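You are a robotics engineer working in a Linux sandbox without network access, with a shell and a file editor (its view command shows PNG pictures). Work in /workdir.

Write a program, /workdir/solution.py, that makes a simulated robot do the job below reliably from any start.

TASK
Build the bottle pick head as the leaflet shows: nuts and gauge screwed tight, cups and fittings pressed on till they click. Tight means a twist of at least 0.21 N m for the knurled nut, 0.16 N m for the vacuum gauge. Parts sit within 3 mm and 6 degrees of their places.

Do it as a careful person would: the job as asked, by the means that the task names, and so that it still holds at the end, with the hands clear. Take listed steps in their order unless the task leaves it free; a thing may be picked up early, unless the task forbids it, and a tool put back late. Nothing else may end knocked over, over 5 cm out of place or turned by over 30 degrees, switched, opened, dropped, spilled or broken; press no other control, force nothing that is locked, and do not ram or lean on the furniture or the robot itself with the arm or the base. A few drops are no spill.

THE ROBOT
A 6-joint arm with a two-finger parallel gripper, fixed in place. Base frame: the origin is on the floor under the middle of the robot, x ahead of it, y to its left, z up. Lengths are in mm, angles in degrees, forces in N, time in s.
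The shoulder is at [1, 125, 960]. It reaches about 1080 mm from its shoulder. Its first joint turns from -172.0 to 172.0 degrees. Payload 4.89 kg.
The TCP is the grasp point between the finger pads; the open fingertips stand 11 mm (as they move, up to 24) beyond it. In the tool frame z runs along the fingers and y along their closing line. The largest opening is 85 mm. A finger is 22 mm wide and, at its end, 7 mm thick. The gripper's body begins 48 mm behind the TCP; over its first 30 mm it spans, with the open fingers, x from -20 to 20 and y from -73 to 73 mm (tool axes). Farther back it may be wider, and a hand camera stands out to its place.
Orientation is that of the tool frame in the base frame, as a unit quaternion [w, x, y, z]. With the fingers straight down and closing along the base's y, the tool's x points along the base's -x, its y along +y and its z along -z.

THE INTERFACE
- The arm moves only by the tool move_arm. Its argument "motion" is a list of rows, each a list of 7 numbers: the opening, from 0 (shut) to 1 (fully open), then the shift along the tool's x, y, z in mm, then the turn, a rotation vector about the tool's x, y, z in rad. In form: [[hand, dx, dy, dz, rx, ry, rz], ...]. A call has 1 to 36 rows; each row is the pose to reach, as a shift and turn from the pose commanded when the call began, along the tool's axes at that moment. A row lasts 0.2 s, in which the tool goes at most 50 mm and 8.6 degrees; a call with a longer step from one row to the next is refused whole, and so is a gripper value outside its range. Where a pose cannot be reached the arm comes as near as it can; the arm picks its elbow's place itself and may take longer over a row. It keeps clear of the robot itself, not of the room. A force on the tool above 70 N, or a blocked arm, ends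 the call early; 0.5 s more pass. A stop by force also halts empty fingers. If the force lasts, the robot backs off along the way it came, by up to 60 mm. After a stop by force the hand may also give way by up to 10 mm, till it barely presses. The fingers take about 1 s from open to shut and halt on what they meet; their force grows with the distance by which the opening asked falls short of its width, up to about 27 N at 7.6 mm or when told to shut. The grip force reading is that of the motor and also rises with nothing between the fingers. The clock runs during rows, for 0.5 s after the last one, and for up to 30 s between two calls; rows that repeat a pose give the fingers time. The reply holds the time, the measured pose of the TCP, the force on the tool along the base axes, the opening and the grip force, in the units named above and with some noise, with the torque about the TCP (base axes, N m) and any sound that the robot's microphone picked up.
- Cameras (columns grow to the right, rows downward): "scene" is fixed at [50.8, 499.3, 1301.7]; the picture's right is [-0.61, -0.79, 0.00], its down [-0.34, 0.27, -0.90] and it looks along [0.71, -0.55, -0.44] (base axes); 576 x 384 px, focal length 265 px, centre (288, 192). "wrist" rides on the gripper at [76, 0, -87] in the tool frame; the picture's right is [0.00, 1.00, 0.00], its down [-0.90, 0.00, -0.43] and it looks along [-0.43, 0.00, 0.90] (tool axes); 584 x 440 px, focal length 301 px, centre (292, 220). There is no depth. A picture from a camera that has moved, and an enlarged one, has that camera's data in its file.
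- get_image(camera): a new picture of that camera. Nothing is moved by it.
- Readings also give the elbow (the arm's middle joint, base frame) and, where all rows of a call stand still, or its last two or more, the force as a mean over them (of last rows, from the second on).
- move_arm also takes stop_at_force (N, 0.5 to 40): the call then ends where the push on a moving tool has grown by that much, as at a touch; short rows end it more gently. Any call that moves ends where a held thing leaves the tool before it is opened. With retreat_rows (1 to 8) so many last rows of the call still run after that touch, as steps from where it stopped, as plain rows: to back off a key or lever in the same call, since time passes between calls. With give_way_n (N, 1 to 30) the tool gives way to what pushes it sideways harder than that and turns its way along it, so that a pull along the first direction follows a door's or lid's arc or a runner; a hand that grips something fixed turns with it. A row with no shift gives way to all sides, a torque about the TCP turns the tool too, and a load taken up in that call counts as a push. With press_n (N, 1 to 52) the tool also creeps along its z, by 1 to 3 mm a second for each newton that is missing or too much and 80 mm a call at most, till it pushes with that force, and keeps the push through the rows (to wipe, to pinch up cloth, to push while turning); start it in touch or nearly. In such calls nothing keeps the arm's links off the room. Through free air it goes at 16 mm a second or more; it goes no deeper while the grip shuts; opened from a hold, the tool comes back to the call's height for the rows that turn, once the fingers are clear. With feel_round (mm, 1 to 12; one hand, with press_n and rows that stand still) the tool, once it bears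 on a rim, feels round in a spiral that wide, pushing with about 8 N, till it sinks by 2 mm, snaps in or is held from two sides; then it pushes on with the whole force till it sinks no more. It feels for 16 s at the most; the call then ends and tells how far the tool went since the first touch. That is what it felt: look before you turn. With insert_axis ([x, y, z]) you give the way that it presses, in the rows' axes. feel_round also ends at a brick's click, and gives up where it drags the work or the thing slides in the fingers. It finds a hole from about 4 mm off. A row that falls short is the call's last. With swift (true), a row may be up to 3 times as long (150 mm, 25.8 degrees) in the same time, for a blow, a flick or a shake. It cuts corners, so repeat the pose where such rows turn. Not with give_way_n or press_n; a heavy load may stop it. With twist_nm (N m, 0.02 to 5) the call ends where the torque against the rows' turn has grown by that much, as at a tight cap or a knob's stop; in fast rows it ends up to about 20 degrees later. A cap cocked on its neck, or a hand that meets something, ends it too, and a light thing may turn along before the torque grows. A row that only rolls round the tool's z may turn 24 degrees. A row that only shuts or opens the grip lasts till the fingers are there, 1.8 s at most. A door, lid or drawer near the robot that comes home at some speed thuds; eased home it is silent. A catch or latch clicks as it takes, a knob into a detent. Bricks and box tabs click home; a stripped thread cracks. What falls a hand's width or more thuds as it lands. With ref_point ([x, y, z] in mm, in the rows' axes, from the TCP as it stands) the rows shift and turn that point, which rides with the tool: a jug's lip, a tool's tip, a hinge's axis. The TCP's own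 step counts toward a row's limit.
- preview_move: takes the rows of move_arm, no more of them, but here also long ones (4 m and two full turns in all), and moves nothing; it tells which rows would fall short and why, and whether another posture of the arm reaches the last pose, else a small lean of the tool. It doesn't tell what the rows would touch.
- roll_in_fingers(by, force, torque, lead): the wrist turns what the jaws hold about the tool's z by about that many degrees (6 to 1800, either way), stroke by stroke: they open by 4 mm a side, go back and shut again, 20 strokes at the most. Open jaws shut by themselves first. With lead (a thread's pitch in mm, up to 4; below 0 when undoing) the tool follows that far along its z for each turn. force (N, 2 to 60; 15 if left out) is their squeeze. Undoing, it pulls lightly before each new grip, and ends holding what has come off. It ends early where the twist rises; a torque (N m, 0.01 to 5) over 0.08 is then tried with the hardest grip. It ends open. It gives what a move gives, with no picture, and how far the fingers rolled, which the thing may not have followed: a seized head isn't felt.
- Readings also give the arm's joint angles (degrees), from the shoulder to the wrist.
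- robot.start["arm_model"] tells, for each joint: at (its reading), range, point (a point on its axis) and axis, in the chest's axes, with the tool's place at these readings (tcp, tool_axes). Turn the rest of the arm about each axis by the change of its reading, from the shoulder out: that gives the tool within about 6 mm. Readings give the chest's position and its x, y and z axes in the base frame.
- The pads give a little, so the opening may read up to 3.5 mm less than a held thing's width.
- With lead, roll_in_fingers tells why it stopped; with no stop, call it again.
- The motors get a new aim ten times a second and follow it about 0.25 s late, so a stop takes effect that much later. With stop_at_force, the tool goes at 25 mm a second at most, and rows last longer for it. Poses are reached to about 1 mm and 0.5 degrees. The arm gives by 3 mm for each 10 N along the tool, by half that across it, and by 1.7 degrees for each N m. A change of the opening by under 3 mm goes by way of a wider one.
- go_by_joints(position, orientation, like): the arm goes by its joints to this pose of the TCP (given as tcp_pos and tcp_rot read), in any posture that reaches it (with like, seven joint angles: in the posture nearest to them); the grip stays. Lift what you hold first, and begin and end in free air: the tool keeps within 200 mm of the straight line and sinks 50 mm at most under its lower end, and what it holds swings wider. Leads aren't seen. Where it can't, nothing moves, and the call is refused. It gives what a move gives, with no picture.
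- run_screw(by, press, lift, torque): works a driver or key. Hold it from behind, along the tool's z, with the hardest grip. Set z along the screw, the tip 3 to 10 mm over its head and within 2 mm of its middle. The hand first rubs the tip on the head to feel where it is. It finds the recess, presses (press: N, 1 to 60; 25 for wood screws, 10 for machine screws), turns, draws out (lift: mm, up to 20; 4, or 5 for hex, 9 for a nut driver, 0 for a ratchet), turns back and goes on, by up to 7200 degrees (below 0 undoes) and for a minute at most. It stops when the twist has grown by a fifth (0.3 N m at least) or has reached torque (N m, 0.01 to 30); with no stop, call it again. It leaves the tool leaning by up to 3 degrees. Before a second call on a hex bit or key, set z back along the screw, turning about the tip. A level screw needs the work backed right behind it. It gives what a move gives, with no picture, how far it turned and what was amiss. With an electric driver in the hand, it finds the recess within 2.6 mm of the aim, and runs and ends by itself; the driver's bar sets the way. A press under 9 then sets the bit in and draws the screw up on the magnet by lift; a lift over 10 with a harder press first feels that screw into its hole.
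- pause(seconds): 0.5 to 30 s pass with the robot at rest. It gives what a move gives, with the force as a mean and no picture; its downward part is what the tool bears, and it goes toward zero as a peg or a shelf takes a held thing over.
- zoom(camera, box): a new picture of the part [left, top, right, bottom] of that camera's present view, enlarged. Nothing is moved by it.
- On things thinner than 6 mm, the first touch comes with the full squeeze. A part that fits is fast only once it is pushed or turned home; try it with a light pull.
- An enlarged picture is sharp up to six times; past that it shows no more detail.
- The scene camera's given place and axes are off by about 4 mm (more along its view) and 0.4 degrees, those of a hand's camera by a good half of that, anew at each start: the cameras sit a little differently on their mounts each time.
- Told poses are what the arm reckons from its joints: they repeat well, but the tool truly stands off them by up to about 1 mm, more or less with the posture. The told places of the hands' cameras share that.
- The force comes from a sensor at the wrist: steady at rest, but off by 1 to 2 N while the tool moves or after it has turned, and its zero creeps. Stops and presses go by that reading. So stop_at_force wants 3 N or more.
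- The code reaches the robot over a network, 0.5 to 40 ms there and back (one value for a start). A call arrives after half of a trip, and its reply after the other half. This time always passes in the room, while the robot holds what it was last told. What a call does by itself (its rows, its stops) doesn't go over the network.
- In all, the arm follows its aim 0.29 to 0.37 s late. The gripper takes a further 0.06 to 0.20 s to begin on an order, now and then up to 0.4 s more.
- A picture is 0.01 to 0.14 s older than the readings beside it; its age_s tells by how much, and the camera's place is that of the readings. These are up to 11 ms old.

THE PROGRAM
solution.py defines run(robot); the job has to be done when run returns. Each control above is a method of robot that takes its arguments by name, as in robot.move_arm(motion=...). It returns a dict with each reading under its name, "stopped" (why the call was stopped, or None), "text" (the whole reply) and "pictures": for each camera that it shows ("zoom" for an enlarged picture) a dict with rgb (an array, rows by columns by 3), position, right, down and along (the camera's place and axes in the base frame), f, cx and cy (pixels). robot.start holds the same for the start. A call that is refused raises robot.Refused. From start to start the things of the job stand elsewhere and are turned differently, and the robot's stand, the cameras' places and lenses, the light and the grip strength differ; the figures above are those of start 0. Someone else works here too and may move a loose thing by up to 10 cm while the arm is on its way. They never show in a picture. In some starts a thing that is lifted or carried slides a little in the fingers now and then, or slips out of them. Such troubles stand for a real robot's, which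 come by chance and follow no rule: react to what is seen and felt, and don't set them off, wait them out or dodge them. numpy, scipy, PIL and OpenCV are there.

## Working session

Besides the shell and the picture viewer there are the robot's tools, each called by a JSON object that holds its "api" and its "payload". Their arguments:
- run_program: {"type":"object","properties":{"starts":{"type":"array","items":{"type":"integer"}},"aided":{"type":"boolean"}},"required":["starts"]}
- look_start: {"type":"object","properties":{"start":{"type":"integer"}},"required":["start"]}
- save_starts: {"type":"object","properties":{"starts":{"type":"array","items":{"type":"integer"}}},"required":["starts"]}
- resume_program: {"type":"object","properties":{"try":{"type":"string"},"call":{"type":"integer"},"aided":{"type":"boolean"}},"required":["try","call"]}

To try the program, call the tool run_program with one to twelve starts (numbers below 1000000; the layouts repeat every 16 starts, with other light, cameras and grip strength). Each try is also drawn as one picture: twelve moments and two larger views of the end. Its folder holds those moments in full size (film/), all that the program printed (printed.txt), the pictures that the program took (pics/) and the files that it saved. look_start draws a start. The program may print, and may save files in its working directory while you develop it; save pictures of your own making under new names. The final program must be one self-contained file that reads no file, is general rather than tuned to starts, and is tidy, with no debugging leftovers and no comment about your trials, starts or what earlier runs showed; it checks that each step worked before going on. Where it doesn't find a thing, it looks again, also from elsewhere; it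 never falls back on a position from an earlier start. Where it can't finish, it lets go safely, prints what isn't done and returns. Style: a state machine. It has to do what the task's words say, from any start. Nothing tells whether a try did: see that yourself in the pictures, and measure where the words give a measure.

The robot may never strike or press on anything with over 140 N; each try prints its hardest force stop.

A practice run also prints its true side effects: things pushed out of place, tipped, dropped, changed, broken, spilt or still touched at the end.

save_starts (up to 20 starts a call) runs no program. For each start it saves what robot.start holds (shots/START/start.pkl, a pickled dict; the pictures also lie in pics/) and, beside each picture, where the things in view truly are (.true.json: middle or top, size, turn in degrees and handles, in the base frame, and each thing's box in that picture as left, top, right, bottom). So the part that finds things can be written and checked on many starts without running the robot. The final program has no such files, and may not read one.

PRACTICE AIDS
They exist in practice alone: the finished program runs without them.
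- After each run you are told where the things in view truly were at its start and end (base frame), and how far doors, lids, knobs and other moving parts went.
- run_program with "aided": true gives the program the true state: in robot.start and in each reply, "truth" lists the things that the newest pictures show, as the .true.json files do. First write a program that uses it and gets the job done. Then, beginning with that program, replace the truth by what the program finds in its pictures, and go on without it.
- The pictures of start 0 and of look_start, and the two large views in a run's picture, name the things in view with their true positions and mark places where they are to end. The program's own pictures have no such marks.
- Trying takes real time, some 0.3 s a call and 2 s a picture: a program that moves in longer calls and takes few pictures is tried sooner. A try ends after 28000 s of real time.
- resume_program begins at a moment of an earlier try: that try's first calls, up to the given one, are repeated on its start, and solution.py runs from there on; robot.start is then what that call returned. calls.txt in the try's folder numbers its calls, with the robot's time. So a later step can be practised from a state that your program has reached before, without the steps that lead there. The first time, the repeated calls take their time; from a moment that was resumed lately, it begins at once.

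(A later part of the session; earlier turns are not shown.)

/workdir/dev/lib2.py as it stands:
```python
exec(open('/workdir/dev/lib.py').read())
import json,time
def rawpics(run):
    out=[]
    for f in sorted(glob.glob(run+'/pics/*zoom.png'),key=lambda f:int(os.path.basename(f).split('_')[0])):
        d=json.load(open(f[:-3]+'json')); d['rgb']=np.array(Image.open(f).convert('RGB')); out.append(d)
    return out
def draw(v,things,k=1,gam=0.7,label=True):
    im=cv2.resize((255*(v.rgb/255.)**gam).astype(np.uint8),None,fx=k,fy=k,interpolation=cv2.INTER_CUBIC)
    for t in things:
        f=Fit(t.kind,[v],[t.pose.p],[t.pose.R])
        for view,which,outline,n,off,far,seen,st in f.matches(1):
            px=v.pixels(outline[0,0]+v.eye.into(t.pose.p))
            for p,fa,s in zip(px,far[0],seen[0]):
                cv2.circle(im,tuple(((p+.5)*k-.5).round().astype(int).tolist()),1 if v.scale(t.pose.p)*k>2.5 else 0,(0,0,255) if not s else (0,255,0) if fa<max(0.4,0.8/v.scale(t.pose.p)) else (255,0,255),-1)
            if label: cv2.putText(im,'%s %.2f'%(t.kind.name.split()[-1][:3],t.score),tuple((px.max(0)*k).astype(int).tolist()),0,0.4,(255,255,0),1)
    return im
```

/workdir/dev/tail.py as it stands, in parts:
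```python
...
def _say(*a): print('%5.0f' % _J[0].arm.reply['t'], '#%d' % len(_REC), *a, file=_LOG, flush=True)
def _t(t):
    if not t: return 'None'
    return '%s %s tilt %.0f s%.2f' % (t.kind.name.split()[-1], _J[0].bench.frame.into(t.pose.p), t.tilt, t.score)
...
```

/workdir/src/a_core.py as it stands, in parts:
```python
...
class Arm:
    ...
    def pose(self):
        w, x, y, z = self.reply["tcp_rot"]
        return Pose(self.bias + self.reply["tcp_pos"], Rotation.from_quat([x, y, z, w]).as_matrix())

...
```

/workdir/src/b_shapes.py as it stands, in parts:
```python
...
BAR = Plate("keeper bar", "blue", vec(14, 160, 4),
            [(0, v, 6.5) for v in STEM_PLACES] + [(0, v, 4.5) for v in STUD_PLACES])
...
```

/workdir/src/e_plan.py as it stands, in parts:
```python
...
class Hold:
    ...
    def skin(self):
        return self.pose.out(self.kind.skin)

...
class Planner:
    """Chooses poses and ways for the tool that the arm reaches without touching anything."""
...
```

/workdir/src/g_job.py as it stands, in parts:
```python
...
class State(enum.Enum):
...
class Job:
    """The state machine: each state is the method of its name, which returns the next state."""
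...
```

```bash
cd /workdir && cat src/a_core.py; cat dev/hook_drop.py; cat dev/tail.py; cat build.sh
```

```text
"""Builds the bottle pick head as its leaflet shows.

Lengths are in mm and angles in degrees.  The job is a state machine (class
Job, at the end).  The sections before it hold the geometry, the arm, the
shapes of the things, the vision, the planner and the hand's skills.
"""
import enum
import itertools
from dataclasses import dataclass, field
from functools import cached_property, lru_cache

import cv2
import numpy as np
from scipy.ndimage import gaussian_filter1d, maximum_filter1d
from scipy.optimize import least_squares
from scipy.sparse.csgraph import dijkstra
from scipy.spatial.transform import Rotation


class Trouble(Exception):
    """A step did not go as planned."""


# ---------------------------------------------------------------- geometry

X, Y, Z = np.eye(3)
DOWN = np.diag([-1.0, 1.0, -1.0])


def vec(*values):
    return np.array(values, float)


def norm(v):
    return np.sqrt(dot(v, v))


def dot(a, b):
    return np.einsum("...i,...i", a, b)


def unit(v):
    return v / np.maximum(norm(v), 1e-9)[..., None]


def level(v):
    return v * vec(1, 1, 0)


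def angle(a, b):
    return np.degrees(np.arccos(np.clip(dot(unit(a), unit(b)), -1, 1)))


def heading(v):
    return np.degrees(np.arctan2(v[1], v[0]))


def direction(yaw, tilt=90.0):
    """Unit vectors that lean from the vertical by tilt toward the heading yaw."""
    yaw, tilt = np.radians(np.broadcast_arrays(yaw, tilt))
    return np.stack([np.sin(tilt) * np.cos(yaw), np.sin(tilt) * np.sin(yaw), np.cos(tilt)], -1)


def circle(count):
    return level(direction(np.arange(count) * 360 / count))


def turn(axis, degrees):
    return cv2.Rodrigues(unit(axis) * np.radians(degrees))[0]


def swing(a, b):
    """The shortest rotation that takes direction a to direction b."""
    normal = np.cross(a, b)
    return turn(normal if norm(normal) > 1e-8 else np.cross(a, vec(0.6, 0.8, 0)), angle(a, b))


def lattice(*ranges):
    return np.stack(np.meshgrid(*ranges, indexing="ij"), -1).astype(float)


@dataclass
class Pose:
    p: np.ndarray
    R: np.ndarray = field(default_factory=lambda: np.eye(3))

    @property
    def axis(self):
        return self.R[:, 2]

    @property
    def inverse(self):
        return Pose(-self.p @ self.R, self.R.T)

    def __matmul__(self, other):
        return Pose(self.out(other.p), self.R @ other.R)

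    def out(self, local):
        return self.p + np.asarray(local, float) @ self.R.T

    def into(self, point):
        return (np.asarray(point, float) - self.p) @ self.R

    def at(self, *local):
        return Pose(self.out(local), self.R)

    def shifted(self, shift):
        return Pose(self.p + shift, self.R)

    def turned(self, rotation, about):
        return Pose(about + rotation @ (self.p - about), rotation @ self.R)

    def rotvec_to(self, other):
        return Rotation.from_matrix(self.R.T @ other.R).as_rotvec()

    def near(self, other, slack):
        """Whether another pose is within so many mm and degrees."""
        return max(norm(other.p - self.p), np.degrees(norm(self.rotvec_to(other)))) < slack

    def toward(self, other, share):
        return Pose(self.p + share * (other.p - self.p), self.R @ cv2.Rodrigues(share * self.rotvec_to(other))[0])

    def steps_to(self, other, step, turn_step=7.5):
        """Evenly spaced poses after this one, up to and with the other."""
        count = int(max(norm(other.p - self.p) / step, np.degrees(norm(self.rotvec_to(other))) / turn_step)) + 1
        return [self.toward(other, k / count) for k in range(1, count + 1)]


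# --------------------------------------------------------------------- arm

UPPER_ARM, FOREARM, SIDE_OFFSET, WRIST_LINK, TOOL_LENGTH = 425.0, 392.0, 134.0, 100.0, 242.2
FULL_OPENING, LINK_RADIUS = 85.0, 70.0
CAMERA = Pose(vec(76.0, 0, -87.15), turn(Y, -25.486) @ turn(Z, 90))


def fingertip(opening):
    """How far the fingertips stand beyond the TCP."""
    return np.sqrt(57.2 ** 2 - (opening / 2 - 5) ** 2) - 32.6


def tool_axes(yaw, along=-Z):
    """Fingers pointing along a direction, with the camera looking toward the heading yaw."""
    return swing(-Z, along) @ turn(Z, yaw) @ DOWN


class Arm:
    """Moves the tool to poses in the base frame and keeps the last readings.

    Rows count from the commanded pose, which is not told and differs a little
    from the measured one, as the joints stick; aim is the estimate of it.
    """

    def __init__(self, robot):
        self.robot = robot
        model = robot.start["arm_model"]
        self.base = np.add(robot.start["chest position"], model["point"][0])
        self.limits = np.delete(np.array(model["range"], float), 2, 0)
        self.reply = robot.start
        self.bias = np.zeros(3)
        self.aim, self.doubt = self.pose, 1.0
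        self.opening = min(self.width, FULL_OPENING)

    @property
    def pose(self):
        w, x, y, z = self.reply["tcp_rot"]
        return Pose(self.bias + self.reply["tcp_pos"], Rotation.from_quat([x, y, z, w]).as_matrix())

    @property
    def width(self):
        return self.reply["grip_width"]

    def rebase(self, offset):
        """Shifts the readings, so that they agree with the places told for the camera."""
        self.bias, self.aim = self.bias + offset, self.aim.shifted(offset)

    def solve(self, pose):
        """Joint angles for a pose (elbow up), and the chain of points from the elbow to the wrist."""
        x, y, z = pose.R.T
        wrist = pose.p - TOOL_LENGTH * z - self.base
        q1 = np.arctan2(wrist[1], wrist[0]) - np.arcsin(min(1, SIDE_OFFSET / norm(wrist[:2])))
        ahead, left = vec(np.cos(q1), np.sin(q1), 0), vec(-np.sin(q1), np.cos(q1), 0)
        link = unit((z @ ahead) * Z - z[2] * ahead)
        fore = wrist - WRIST_LINK * link
        r, h = fore @ ahead, fore[2]
        q3 = np.arccos(min(1, (r * r + h * h - UPPER_ARM ** 2 - FOREARM ** 2) / (2 * UPPER_ARM * FOREARM)))
        q2 = np.arctan2(r, h) - np.arctan2(FOREARM * np.sin(q3), UPPER_ARM + FOREARM * np.cos(q3))
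        q4 = q2 + q3 + np.arctan2(link[2], link @ ahead)
        joints = np.degrees([q1, q2, q3, q4, np.arccos(z @ left), np.arctan2(link @ y, -link @ x)])
        elbow = UPPER_ARM * (np.sin(q2) * ahead + np.cos(q2) * Z)
        return joints, self.base + np.array([elbow, fore - 127 * left, fore, wrist])

    def links(self, pose):
        """Points along the forearm's end and the wrist."""
        elbow, *chain = self.solve(pose)[1]
        chain = [0.3 * elbow + 0.7 * chain[0], *chain]
        return np.vstack([np.linspace(a, b, 3) for a, b in zip(chain, chain[1:])])

    def reaches(self, pose, spare=12.0):
        joints, chain = self.solve(pose)
        return bool(np.all(joints > self.limits[:, 0] + spare) and np.all(joints < self.limits[:, 1] - spare)
                    and abs(joints[4] - 90) < 80 - spare and norm(level(chain[2] - self.base)) > 200 + 3 * spare)

    def drawn_in(self, pose):
        """A pose brought toward the robot as far as it takes for the elbow to stay bent."""
        poses = (pose.shifted(by * unit(level(self.base - pose.p))) for by in range(0, 150, 10))
        return next((q for q in poses if self.solve(q)[0][2] > 10), pose)

    def yaw_of(self, pose):
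        """The yaw of tool_axes, counted so that the last joint does not pass its ends between two of them."""
        yaw = heading(swing(pose.axis, -Z) @ -pose.R[:, 0])
        joints = self.solve(pose)[0]
        return yaw + 360 * round((joints[0] - joints[5] - yaw) / 360)

    def sweep(self, goal, step, via=()):
        """Poses on straight lines by way of some places to a goal; the wrist turns the way that its joints allow."""
        start, yaws = self.aim, (self.yaw_of(self.aim), self.yaw_of(goal))
        corners = np.array([start.p, *(level(place) + goal.p[2] * Z for place in via), goal.p])
        along = np.append(0, np.cumsum(norm(np.diff(corners, axis=0))))
        count = int(max(along[-1] / step, np.hypot(yaws[1] - yaws[0], angle(start.axis, goal.axis)) / 7)) + 1
        return [Pose(vec(*(np.interp(share * along[-1], along, values) for values in corners.T)),
                     tool_axes(np.interp(share, (0, 1), yaws), start.axis + share * (goal.axis - start.axis)))
                for share in np.arange(1, count + 1) / count]

    def take(self, reply, aim=None):
        """Keeps a reply and weighs the measured pose against the one aimed at."""
        self.reply = reply
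        now = self.pose
        if aim is None or reply["stopped"] or norm(aim.p - now.p) > 3 or norm(aim.rotvec_to(now)) > 0.02:
            self.aim, self.doubt = now, 1.0
        else:
            grown = self.doubt + 0.1 + (norm(aim.p - self.aim.p) / 150) ** 2
            self.doubt = grown / (grown + 1)
            self.aim = Pose(aim.toward(now, self.doubt).p, aim.toward(now, 0.4).R)
        return reply

    def follow(self, poses, **options):
        """One row for each pose, in as many calls as that takes; ends early if a call is stopped."""
        while poses:
            chunk, poses = (poses, []) if len(poses) <= 36 else (poses[:34] + poses[33:34] * 2, poses[34:])
            rows = [[self.opening / FULL_OPENING, *self.aim.into(q.p), *self.aim.rotvec_to(q)] for q in chunk]
            reply = self.robot.move_arm(motion=np.array(rows).tolist(), **options)
            self.take(reply, None if "press_n" in options else chunk[-1])
            if reply["stopped"] or not self.aim.near(chunk[-1], 5):
                break
        return self.reply

    def move(self, *goals, step=40.0, settle=2, **options):
        legs = zip((self.aim,) + goals, goals)
        return self.follow([q for a, b in legs for q in a.steps_to(b, step)] + [goals[-1]] * settle, **options)

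    def grip(self, opening):
        self.opening = float(opening)
        return self.follow([self.aim] * 2)
def _hook(job):
    rng = np.random.default_rng(int(abs(job.robot.start['tcp_pos'][0]) * 10 + abs(job.robot.start['tcp_pos'][2]) * 1e5)); done = []
    travel, move = Hand.travel, Hand.move
    def t(self, goal, floor=45):
        if self.hold and done.count(id(job.seat)) < _NDROP.get(self.hold.kind, 1) and norm(goal.p - self.arm.aim.p) > 60 and job.goal is job.seat:
            done.append(id(job.seat))
            if rng.uniform() < _PDROP.get(self.hold.kind, _PDROP[0]):
                def m(*route, **k):
                    del self.move
                    arm = self.arm; qs = [q for a, b in zip((arm.aim,) + route, route) for q in a.steps_to(b, k['step'])] + [route[-1]] * 3
                    n = rng.integers(0, len(qs) - 2) if rng.uniform() < 0.5 else max(len(qs) - 3 - rng.integers(0, 12), 0); a = max(n - 8, 0)
                    if a: arm.follow(qs[:a] + [qs[a - 1]] * 2); self.check_grip()
                    _say('FORCED DROP', self.hold.kind.name, self.bench.frame.into(qs[n].out(self.hold.pose.p)))
                    w = (arm.width + 9) / 85
                    arm.take(job.robot.move_arm(motion=np.array([[w * (i >= n - a), *arm.aim.into(q.p), *arm.aim.rotvec_to(q)] for i, q in enumerate(qs[a:n + 4])]).tolist()))
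                    arm.opening = w * 85; self.hold = None; raise Trouble('forced')
                self.move = m
        return travel(self, goal, floor)
    Hand.travel = t
    choose = Job.choose
    def c(self):
        r = choose(self)
        return State.FINISH if self.seat and self.seat.kind is _STOP else r
    Job.choose = c
    survey = Job.survey
    def sv(self):
        r = survey(self)
        return r if self.bench.complete else State.FINISH
    Job.survey = sv


# ---- development logging
import pickle, time, traceback, os
np.set_printoptions(suppress=True, linewidth=220, precision=1)
_LOG = open('log.txt', 'w'); _REC = []; _J = []; _SN = []
def _say(*a): print('%5.0f' % _J[0].arm.reply['t'], '#%d' % len(_REC), *a, file=_LOG, flush=True)
def _t(t):
    if not t: return 'None'
    return '%s %s tilt %.0f s%.2f' % (t.kind.name.split()[-1], _J[0].bench.frame.into(t.pose.p), t.tilt, t.score)
class _Robot:
    def __init__(self, robot):
        self._r, self.start, self.Refused = robot, robot.start, robot.Refused
    def __getattr__(self, name):
        def call(**kw):
            try: r = getattr(self._r, name)(**kw)
            except self.Refused as e:
                _REC.append((name, kw, str(e))); raise
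            d = dict(r); d['pictures'] = {k: {a: b for a, b in p.items() if a != 'rgb'} for k, p in (r.get('pictures') or {}).items()}
            _REC.append((name, kw, d))
            if _J and (r.get('stopped') or r.get('heard')):
                _say('      >', name[:4], *['%s=%s' % (k[:5], v) for k, v in kw.items() if k not in ('motion', 'insert_axis')], '|', str(r.get('stopped')).replace('stopped in ', '').replace('the force on the tool changed by as much', 'touch#').split('#')[0][:90], '|', r.get('heard') or '', 'F', r.get('wrist_force'), 'w', r.get('grip_width'), r.get('the tool went since the first touch', ''), r.get('fingers rolled', ''))
            return r
        return call
import io, types
class _P(pickle.Pickler):
    names = {id(v): k for k, v in list(globals().items()) if isinstance(v, (Turned, Plate)) or (isinstance(v, type) and v.__module__ == __name__)}
    def persistent_id(self, o):
        if isinstance(o, _Robot): return 'ROBOT'
        if isinstance(o, np.ndarray) and o.size > 200: return 'BIG'
        return self.names.get(id(o))
def _snap(name, a, k):
    b = io.BytesIO(); _P(b).dump((_J[0], a, k)); _SN.append((name, len(_REC), b.getvalue()))
def _save():
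    pickle.dump(({k: v for k, v in _J[0].robot.start.items() if k != 'pictures'}, _REC, _SN), open('rec.pkl', 'wb'))
def _wrap(cls, name, show):
    f = getattr(cls, name)
    def g(self, *a, **k):
        t0 = time.process_time(); cls is Bench or _snap(cls.__name__ + '.' + name, a, k)
        try: r = f(self, *a, **k)
        except Trouble as e:
            if cls is Job: _say('TROUBLE', name, e)
            raise
        except Exception:
            if cls is Job: _say('TROUBLE CRASH', traceback.format_exc())
            raise
        s = show(self, r, *a)
        if s: _say(s, '(%.0fs)' % (time.process_time() - t0) if time.process_time() - t0 > 4 else '')
        return r
    setattr(cls, name, g)
_refit, _fits = refit, []
def refit(*a, **k):
    r = _refit(*a, **k); _fits.append(r); del _fits[:-8]; return r
def _hold(self, r):
    return '   hold slid=%s %s slant %.1f | still s%.2f' % (r, self.hold.pose.p, self.hold.slant, _fits[-1].score)
_wrap(Hand, 'examine', lambda s, r, t, *a: '   examine ' + _t(t) + ' -> ' + (('%s tilt %.0f s%.2f' % ((r.pose.p - t.pose.p) @ s.bench.frame.R, r.tilt, r.score)) if r else 'None'))
_wrap(Hand, 'see_hold', _hold)
_wrap(Hand, 'lower', lambda s, r, seat, st, sp: '   lower %s off %s lean %.0f' % (r, (s.arm.pose.p - st.pose.p) @ s.bench.frame.R, angle(st.pose.axis, -Z)))
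_wrap(Job, 'calibrate', lambda s, r: 'cal %s rings %s bias %s' % (s.eye.mount.round(2).tolist(), s.rings.ravel(), s.arm.bias))
_wrap(Job, 'survey', lambda s, r: 'survey ' + '; '.join(_t(t) for t in s.bench.loose) + ' MISSING %s' % {q.kind.name for q in s.bench.seats if s.bench.missing(q.kind) > 0})
_wrap(Job, 'plan', lambda s, r: 'PLAN ' + _t(s.thing) + (' first' if r is State.LOOK else ' shove' if r is State.SHOVE else ' cost %.1f lean %.0f hold %s slant %.0f open %d -> %s' % (s.stance.cost, angle(s.stance.pose.axis, -Z), s.stance.hold.pose.p, s.stance.hold.slant, s.stance.opening, 'SEAT' if s.goal is s.seat else _t(s.goal.part))))
_wrap(Planner, 'shove', lambda s, r, t: '   SHOVE ' + ('%s lean %.0f cost %.1f' % (r.shift @ s.bench.frame.R, angle(r.pose.axis, -Z), r.cost) if r else 'None'))
_wrap(Bench, 'finds', lambda s, r, v, c, reach: reach < 300 and 'SEARCH %s: ' % s.frame.into(c).round() + '; '.join(map(_t, r)))
for _n in ('search', 'review', 'shove', 'find', 'choose', 'look', 'pick', 'put', 'check', 'recover', 'finish'): _wrap(Job, _n, lambda s, r: None)
_wrap(Job, 'tighten', lambda s, r: '   tight %s' % s.seat.tight)
def run(robot):
    robot = _Robot(robot); job = Job(robot); _J.append(job); t0 = time.time()
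    try:
        if '_hook' in globals(): _hook(job)
        job.run()
        if job.bench:
            M = job.bench.frame
            for v in (80, -80):
                job.hand.look_from(vantage(M.out([30, v, 30]), heading(M.R[:, 0]), 50, 330, 15)); job.eye.close_up(M.out([30, v, 35]), 170)
    except Exception:
        _say('CRASH', traceback.format_exc()); raise
    finally:
        print('cpu %.0f wall %.0f' % (time.process_time(), time.time() - t0))
        _save()
#!/bin/bash
# build.sh [dev [hookfile]]
cd /workdir; cat src/*.py > solution.py
if [ "$1" = dev ]; then cat dev/tail.py $2 >> solution.py; fi
python -c "import ast;ast.parse(open('solution.py').read())"; wc -l solution.py
```

```bash
cd /workdir && ls dev; cat dev/rp.py; ls runs | tail -30; df -h . | tail -1; ./lg 169 255 330 200
```

```text
base.py
cal1.py
cal2.py
cal3.py
data.py
data1.py
ed.py
ex1.py
ex10.py
ex2.py
ex3.py
ex4.py
ex5.py
ex6.py
ex7.py
ex8.py
ex9.py
hook_drop.py
lib.py
lib2.py
mech_head.py
mont.py
plane.py
res_head.py
rp.py
showpics.py
sv.py
tail.py
truths.py
world.py
# replay helpers: R=Run('021_start67'); R.pic(call)
exec(open('/workdir/dev/lib2.py').read())
class Run:
    def __init__(s,name):
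        s.dir=sorted(glob.glob('/workdir/runs/*_start%s'%name))[-1] if not os.path.exists(str(name)) else name
        d=pickle.load(open(s.dir+'/rec.pkl','rb')); s.start,s.rec=d[:2]; s.snaps=d[2] if len(d)>2 else []
        fs=sorted(glob.glob(s.dir+'/pics/*zoom.png'),key=lambda f:int(os.path.basename(f).split('_')[0]))
        zs=[i+1 for i,r in enumerate(s.rec) if r[0]=='zoom' and not isinstance(r[2],str)]
        s.files=dict(zip(zs,fs)); assert len(zs)==len(fs),(len(zs),len(fs))
    def pic(s,n):
        n=max(k for k in s.files if k<=n)
        d=dict(s.rec[n-1][2]['pictures']['zoom']); d['rgb']=np.array(Image.open(s.files[n]).convert('RGB')); return d
    def show(s,ns,cols=3,scale=0.75,gam=0.7):
        mont([(255*(s.pic(n)['rgb']/255.)**gam).astype(np.uint8) for n in ns],'/workdir/tmp/m.png',cols,scale,labels=[str(n) for n in ns])
    def state(s,name,n):
        """job as it was at the last call of that name begun before call n"""
        import io
        nm,at,b=[x for x in s.snaps if x[0].endswith(name) and x[1]<=n][-1]
        run=s
        class Mock:
            start=s.start; i=at
            class Refused(Exception): pass
            def __getattr__(m,f):
                def call(**kw):
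                    while run.rec[m.i][0]!=f: m.i+=1
                    m.i+=1; r=dict(run.rec[m.i-1][2])
                    if f=='zoom': r['pictures']={'zoom':run.pic(m.i)}
                    return r
                return call
        mock=Mock(); BIG=object()
        class U(pickle.Unpickler):
            def persistent_load(u,k): return mock if k=='ROBOT' else BIG if k=='BIG' else globals()[k]
        job,a,k=U(io.BytesIO(b)).load(); seen=set()
        def clean(o):
            if id(o) in seen or o is mock or isinstance(o,(Turned,Plate,type)): return
            seen.add(id(o))
            if isinstance(o,(list,tuple)): [clean(x) for x in o]
            elif isinstance(o,dict):
                for q in list(o):
                    if o[q] is BIG: del o[q]
                    else: clean(o[q])
            elif hasattr(o,'__dict__'): clean(o.__dict__)
        if job.bench and not hasattr(job.bench,'stem_holes'): job.bench.stem_holes=[q.at(0,0,-36.5) for q in job.bench.stem_places]
        if job.bench and not hasattr(job.bench,'refuted'): job.bench.refuted=[]
        clean((job,a,k)); s.views=[]; z=job.eye.zoom
        def zoom(*q): s.views.append(z(*q)); return s.views[-1]
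        job.eye.zoom=zoom
        return job,a,k
    def calls(s,a,b,text=False):
        for n in range(a,b+1):
            f,kw,r=s.rec[n-1]
            if isinstance(r,str): print(n,f,'REFUSED',r); continue
            if 'tcp_pos' not in r: continue
            m=np.array(kw.get('motion',[[0]*7])); w,x,y,z=r['tcp_rot']
            print(n,f[:4],len(m),m[-1].round(2).tolist(),{k:v for k,v in kw.items() if k not in('motion','insert_axis')} or '','t',r['t'],r['tcp_pos'],'F',r['wrist_force'],'w',r['grip_width'],'q',np.delete(r['joint angles'],2).round().astype(int).tolist(),(r['stopped'] or '')[:70])
            if text: print('     ',[l for l in r['text'].split('\n') if ':' not in l[:18]])
def truth_at(R,n,name):
    for m in range(n,0,-1):
        r=R.rec[m-1][2]
        if not isinstance(r,str):
            for t in r.get('truth') or []:
                if name in str(t.get('name',t.get('kind',''))): yield m,t
def true_things(R,a,b,name):
    out=[]
    for m in range(b,a,-1):
        r=R.rec[m-1][2]
        for t in (not isinstance(r,str) and r.get('truth')) or []:
            if name in t['name'] and all(norm(vec(*t['centre'])-o['centre'])>25 for o in out): out.append(t)
    return out
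def search_views(R,n):
    job,a,k=R.state('search',n); job.hand.look_from=lambda *a,**k:0; B=job.bench
    views=job.shoot([(0,0,0,30)]*4,360)
    for v in views: v.screen(B.solids())
    return job,views
def true_fit(kind,t,views,tol=.6):
    ax=[turn(Z,y)@turn(Y,t['tilt']) for y in range(0,360,5)]
    f=Fit(kind,views,[t['centre']]*len(ax),ax); f.refine(np.geomspace(1.5,tol,5),(.7,.7,.7,2,2,4)); return f.things(tol)[0]
def true_fit(kind,t,views,tol=.6):
    ax=[turn(Z,y)@turn(Y,t['tilt']) for y in np.arange(0,360,1.)]*5; ps=np.repeat(t['centre']+np.vstack([0*Z,circle(4)*1.2]),360,0)
    f=Fit(kind,views,ps,ax); f.keep_best(150,1.0,1,999); f.refine(np.geomspace(.8,tol,5),(.7,.7,.7,1,1,1)); return f.things(tol)[0]
STEMCASES=[(97,253,(182,61,-43),90),(100,569,(153,223,-43),90),(102,218,(207,6,-43),90),(102,404,(154,269,-43),90),(103,333,(223,-17,-43),95),(103,582,(142,-84,-43),90),(104,335,(138,50,-43),90),(104,532,(144,239,-43),90),(104,728,(155,155,-43),90),(104,1015,(164,143,-43),90),(105,220,(169,12,-44),90),(105,686,(101,66,-44),90),(111,473,(140,185,-43),90),(98,373,(90,213,-2),5),(111,313,(50,348,-2),10)]
def examine_near(R,at,p):
    for nm,n,_ in R.snaps:
        if nm=='Hand.examine' and at<n<at+400:
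            job,a,k=R.state('Hand.examine',n)
            if a[0].kind is STEM and norm(a[0].pose.p-p)<12: return n
def close_views(R,n):
    job,a,k=R.state('Hand.examine',n); sc=job.bench.solids([a[0]]); nxt=min(m for _,m,_ in R.snaps if m>n)
    return job,a,[View(R.pic(m),job.eye.mount,job.eye.grey,job.arm.width,sc,240) for m in R.files if n<m<=nxt]
STEMYAW=[-93,-72,-145,-40,-92,-76,-166,-46,-75,105,-124,-99,-84,140,-39]
def stem_case(i):
    s,at,p,tilt=STEMCASES[i]; R=Run(s); job,views=search_views(R,at)
    return R,at,job,views,Thing(STEM,Pose(job.bench.frame.out(p),turn(Z,STEMYAW[i])@turn(Y,tilt)))
029_start131
029_start132
029_start133
029_start135
029_start140
029_start142
030_start144
030_start145
030_start150
030_start152
030_start153
030_start154
030_start158
030_start159
031_start146
031_start147
031_start148
031_start149
031_start151
031_start155
031_start156
031_start157
032_start160
032_start161
032_start166
032_start168
032_start169
032_start171
032_start173
032_start175
/dev/vda        252G   11G   71G  14% /
#257 FORCED DROP cup stem [115.5 90. 38.]
#258 TROUBLE put forced
#263 examine spring [50. 78. 8.3] tilt 0 s0.00 -> [-1. -0.1 -0.4] tilt 1 s0.60 
#267 examine spring [50. 26. 8.3] tilt 0 s0.00 -> [-0.5 -0.2 -0.8] tilt 1 s0.63 
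#279 SEARCH [87. 85. 108.]: stem [162. 6.7 -42.5] tilt 90 s0.59; stem [89.6 -77.5 -34.1] tilt 88 s0.29; stem [61. -36. 12.4] tilt 89 s0.25; stem [88. 82.2 -32.] tilt 97 s0.24 (15s)
#283 examine stem [162. 6.7 -42.5] tilt 90 s0.59 -> [-0.2 0. -0.2] tilt 90 s0.67 
#283 PLAN stem [161.8 6.7 -42.7] tilt 90 s0.67 cost 15.3 lean 30 hold [17.1 0. 33.5] slant 60 open 25 -> stem [190. -340. -6.] tilt 0 s0.00 
#290 hold slid=False [17.4 0.1 33.5] slant 59.8 | still s0.39 
#292 > move stop_=3.5 | row 9: touch | F [1.1, -0.3, 0.3] w 11.5 
#292 lower True off [0.3 -0.2 -0.6] lean 60 
#298 examine stem [190. -340. -6.] tilt 0 s0.00 -> [0. 0.2 -1.1] tilt 0 s0.66 
#298 PLAN stem [190. -339.8 -7.1] tilt 0 s0.66 cost 0.7 lean 0 hold [0. 0. 31.3] slant 0 open 25 -> SEAT 
#306 hold slid=False [-0.2 0. 31.5] slant 0.1 | still s0.46 
#309 > move stop_=3.5 | row 22: touch | F [0.1, 0.6, -1.2] w 11.5 
#310 lower True off [2. 0.5 -0.6] lean 0 
#316 examine stem [50. 78. 23.5] tilt 0 s0.00 -> [0.4 0.6 -0.2] tilt 0 s0.54 
#320 examine stem [70.1 284. -2.9] tilt 1 s0.47 -> [0. 0.1 0.3] tilt 0 s0.69 
#320 PLAN stem [70.1 284.1 -2.7] tilt 0 s0.69 cost 0.7 lean 0 hold [0. 0. 31.3] slant 0 open 25 -> SEAT 
#327 hold slid=False [0.2 -0. 31.1] slant 0.1 | still s0.42 
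#329 > move stop_=3.5 | row 31: touch | F [-0.3, -0.3, 0.6] w 12.0 
#329 lower True off [0.3 0.3 -0.2] lean 0 
```

```bash
cd /workdir && sed -n 38,150p src/e_plan.py
```

```text
    pose: Pose
    hold: Hold
    cost: float
    opening: int = 0

    @property
    def before(self):
        return self.pose.at(0, 0, -self.hold.reach)

    @property
    def way(self):
        """Poses on the open fingers' way to it."""
        halfway, before = self.pose.at(0, 0, -self.hold.reach / 2), self.before
        return self.pose, halfway, before, before.shifted(25 * Z), before.shifted(60 * Z)


@dataclass
class Shove:
    """A pose of the shut fingers beside a part or on top of it, and the shift with which they push or drag it."""
    pose: Pose
    shift: np.ndarray
    cost: float
    on_top: bool = False

    @property
    def before(self):
        return self.pose.at(0, 0, -40)


@lru_cache(None)
def holds_of(kind):
    """The sound ways to hold a kind of part."""
    tip = fingertip(kind.width)
    if kind is BAR:
        ways = itertools.product((0, -12, 12, -24, 24), (12, 8, 5, 2), (0, -15, 15), (90, -90))
        return [Hold(kind, Pose(vec(x, 0, tip - depth), turn(Y, slant) @ DOWN @ turn(Z, roll)),
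                     0.25 * abs(x) + (12 - depth) / 2 + 0.2 * abs(slant)) for x, depth, slant, roll in ways]
    zone = np.arange(*kind.zone, 0.5) - kind.height / 2
    hand, holds = Solids(gripper(round(kind.width))), []
    depths = (-4.5, -2, 1, 2.5, 4, 5.5, 7, 10, 13, 16)
    for slant, x, depth in itertools.product(range(-165, 181, 15), range(-12, 13, 3), depths):
        pose = Pose(vec(x, 0, tip - depth), turn(Y, slant) @ DOWN).at(0, 0, -zone.mean())
        line = pose.p + zone[:, None] * pose.axis
        held = 0.5 * np.sum((abs(line[:, 0]) < 10) & (line[:, 2] < tip))
        margin = np.minimum(11 - abs(line[:, 0]), tip - line[:, 2]).max()
        gaps = hand.distances(pose.out(kind.skin)).min(1) if held >= 6 and margin >= 3 else None
        if gaps is not None and gaps.min() > -1.2 and np.sort(gaps)[2] > 3:
            cost = np.maximum(np.minimum(np.ptp(zone), (16, 28)) - held, 0) @ (0.3, 0.12) + 0.5 * max(9 - margin, 0)
            holds.append(Hold(kind, pose, cost + 0.1 * abs(x) + 0.05 * depth + (gaps.min() < -0.3)))
    return holds


@lru_cache(None)
def makeshifts_of(kind):
    """Ways to hold a short part askew, which do for bringing it out of a tight place."""
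    holds, skews = [], () if kind in (STEM, BAR) else (*range(18, 180, 18), *range(198, 360, 18))
    for skew, slant, x in itertools.product(skews, (0, -20, 20, -45, 45), (0, -3, 3, -6, 6)):
        axes = turn(Y, slant) @ turn(Z, skew) @ turn(Y, 90)
        tips, cost = vec(x, 0, fingertip(np.ptp(kind.skin @ axes[1]))), 0.4 * abs(x) + min(skew % 90, -skew % 90) / 12
        holds.append(Hold(kind, Pose(tips - min(kind.width / 2 - 3, 9) * Z, axes), cost, askew=True))
        if abs(axes[1, 2]) > 0.9 and abs(x) < 6:
            holds.append(Hold(kind, Pose(tips + 2.5 * Z, axes), cost + 7, askew=True))
    return holds


def upright_axes(axis, across):
    """Axes with the third along an axis and the second as near to a direction as can be."""
    first = unit(np.cross(across, axis))
    return np.stack([first, np.cross(axis, first), axis], 1)


def cheapest(choices, extra):
    """The choice whose cost is least once a further cost, which takes long to work out, is added."""
    best, slack = None, 0.0
    for choice in sorted(choices, key=lambda choice: choice.cost):
        slack += 0.006 * bool(best)
        if best and choice.cost > best.cost - slack:
            break
        choice.cost += extra(choice)
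        if choice.cost < (best.cost if best else np.inf):
            best = choice
    return best


def vantage(target, yaw, slope, distance, off=20):
    """A pose from which the camera sees a target at a slope to the vertical, off the fingers' line."""
    axes = tool_axes(yaw, direction(yaw, 180 - slope + off))
    return Pose(target - distance * direction(yaw, 180 - slope) - axes @ CAMERA.p, axes)


def riders(thing, others):
    """The parts that stand on the bar or lean against it, if the thing is the bar."""
    return [other for other in others if thing.kind is BAR and Solids(thing.solids).gap(other.skin - 2 * Z).min() < 1]


class Planner:
    """Chooses poses and ways for the tool that the arm reaches without touching anything."""

    def __init__(self, arm, bench):
        self.arm, self.bench = arm, bench
        self.failed, self.everything = [], None

    def stances(self, holds, poses):
        """The tool's poses that go with some holds and some poses of the part."""
        for hold in holds:
            inverse = hold.pose.inverse
            for pose in poses:
                lean = np.degrees(np.arccos(min(1, max(-1, -pose.R[2] @ inverse.axis))))
                if lean < MOST_LEAN:
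                    yield Stance(pose @ inverse, hold, hold.cost + lean / 25 + (lean / 48) ** 6)

    def room(self, stance, solids):
        """What it costs to come to a stance and work the fingers there; sets the stance's opening."""
```

```bash
cd /workdir && (cat dev/hook_drop.py; cat <<'EOF'
    plan, shoves, forced = Job.plan, Planner.shoves, []
    def pl(self):
        if self.thing.kind is not BAR and np.ptp(self.thing.skin[:, 2]) < 22 and self.thing.tilt > 60 and id(self.seat) not in forced and len(forced) < 3:
            forced.append(id(self.seat)); self.planner.only_top = True
            _say('FORCED TOP SHOVE', _t(self.thing), 'axis', self.thing.pose.axis @ self.bench.frame.R)
            return State.SHOVE
        self.planner.only_top = False
        return plan(self)
    Job.plan = pl
    def sh(self, *a):
        return (s for s in shoves(self, *a) if s.on_top or not getattr(self, 'only_top', False))
    Planner.shoves = sh
EOF
echo '_PDROP = {0: 0.1, SLEEVE: 0.1, SPRING: 0.1, STEM: 0.7, BAR: 0.3, CUP: 0.15}; _NDROP = {}; _STOP = BAR') > tmp/h.py; ./build.sh dev tmp/h.py
```

```text
2222 solution.py
```

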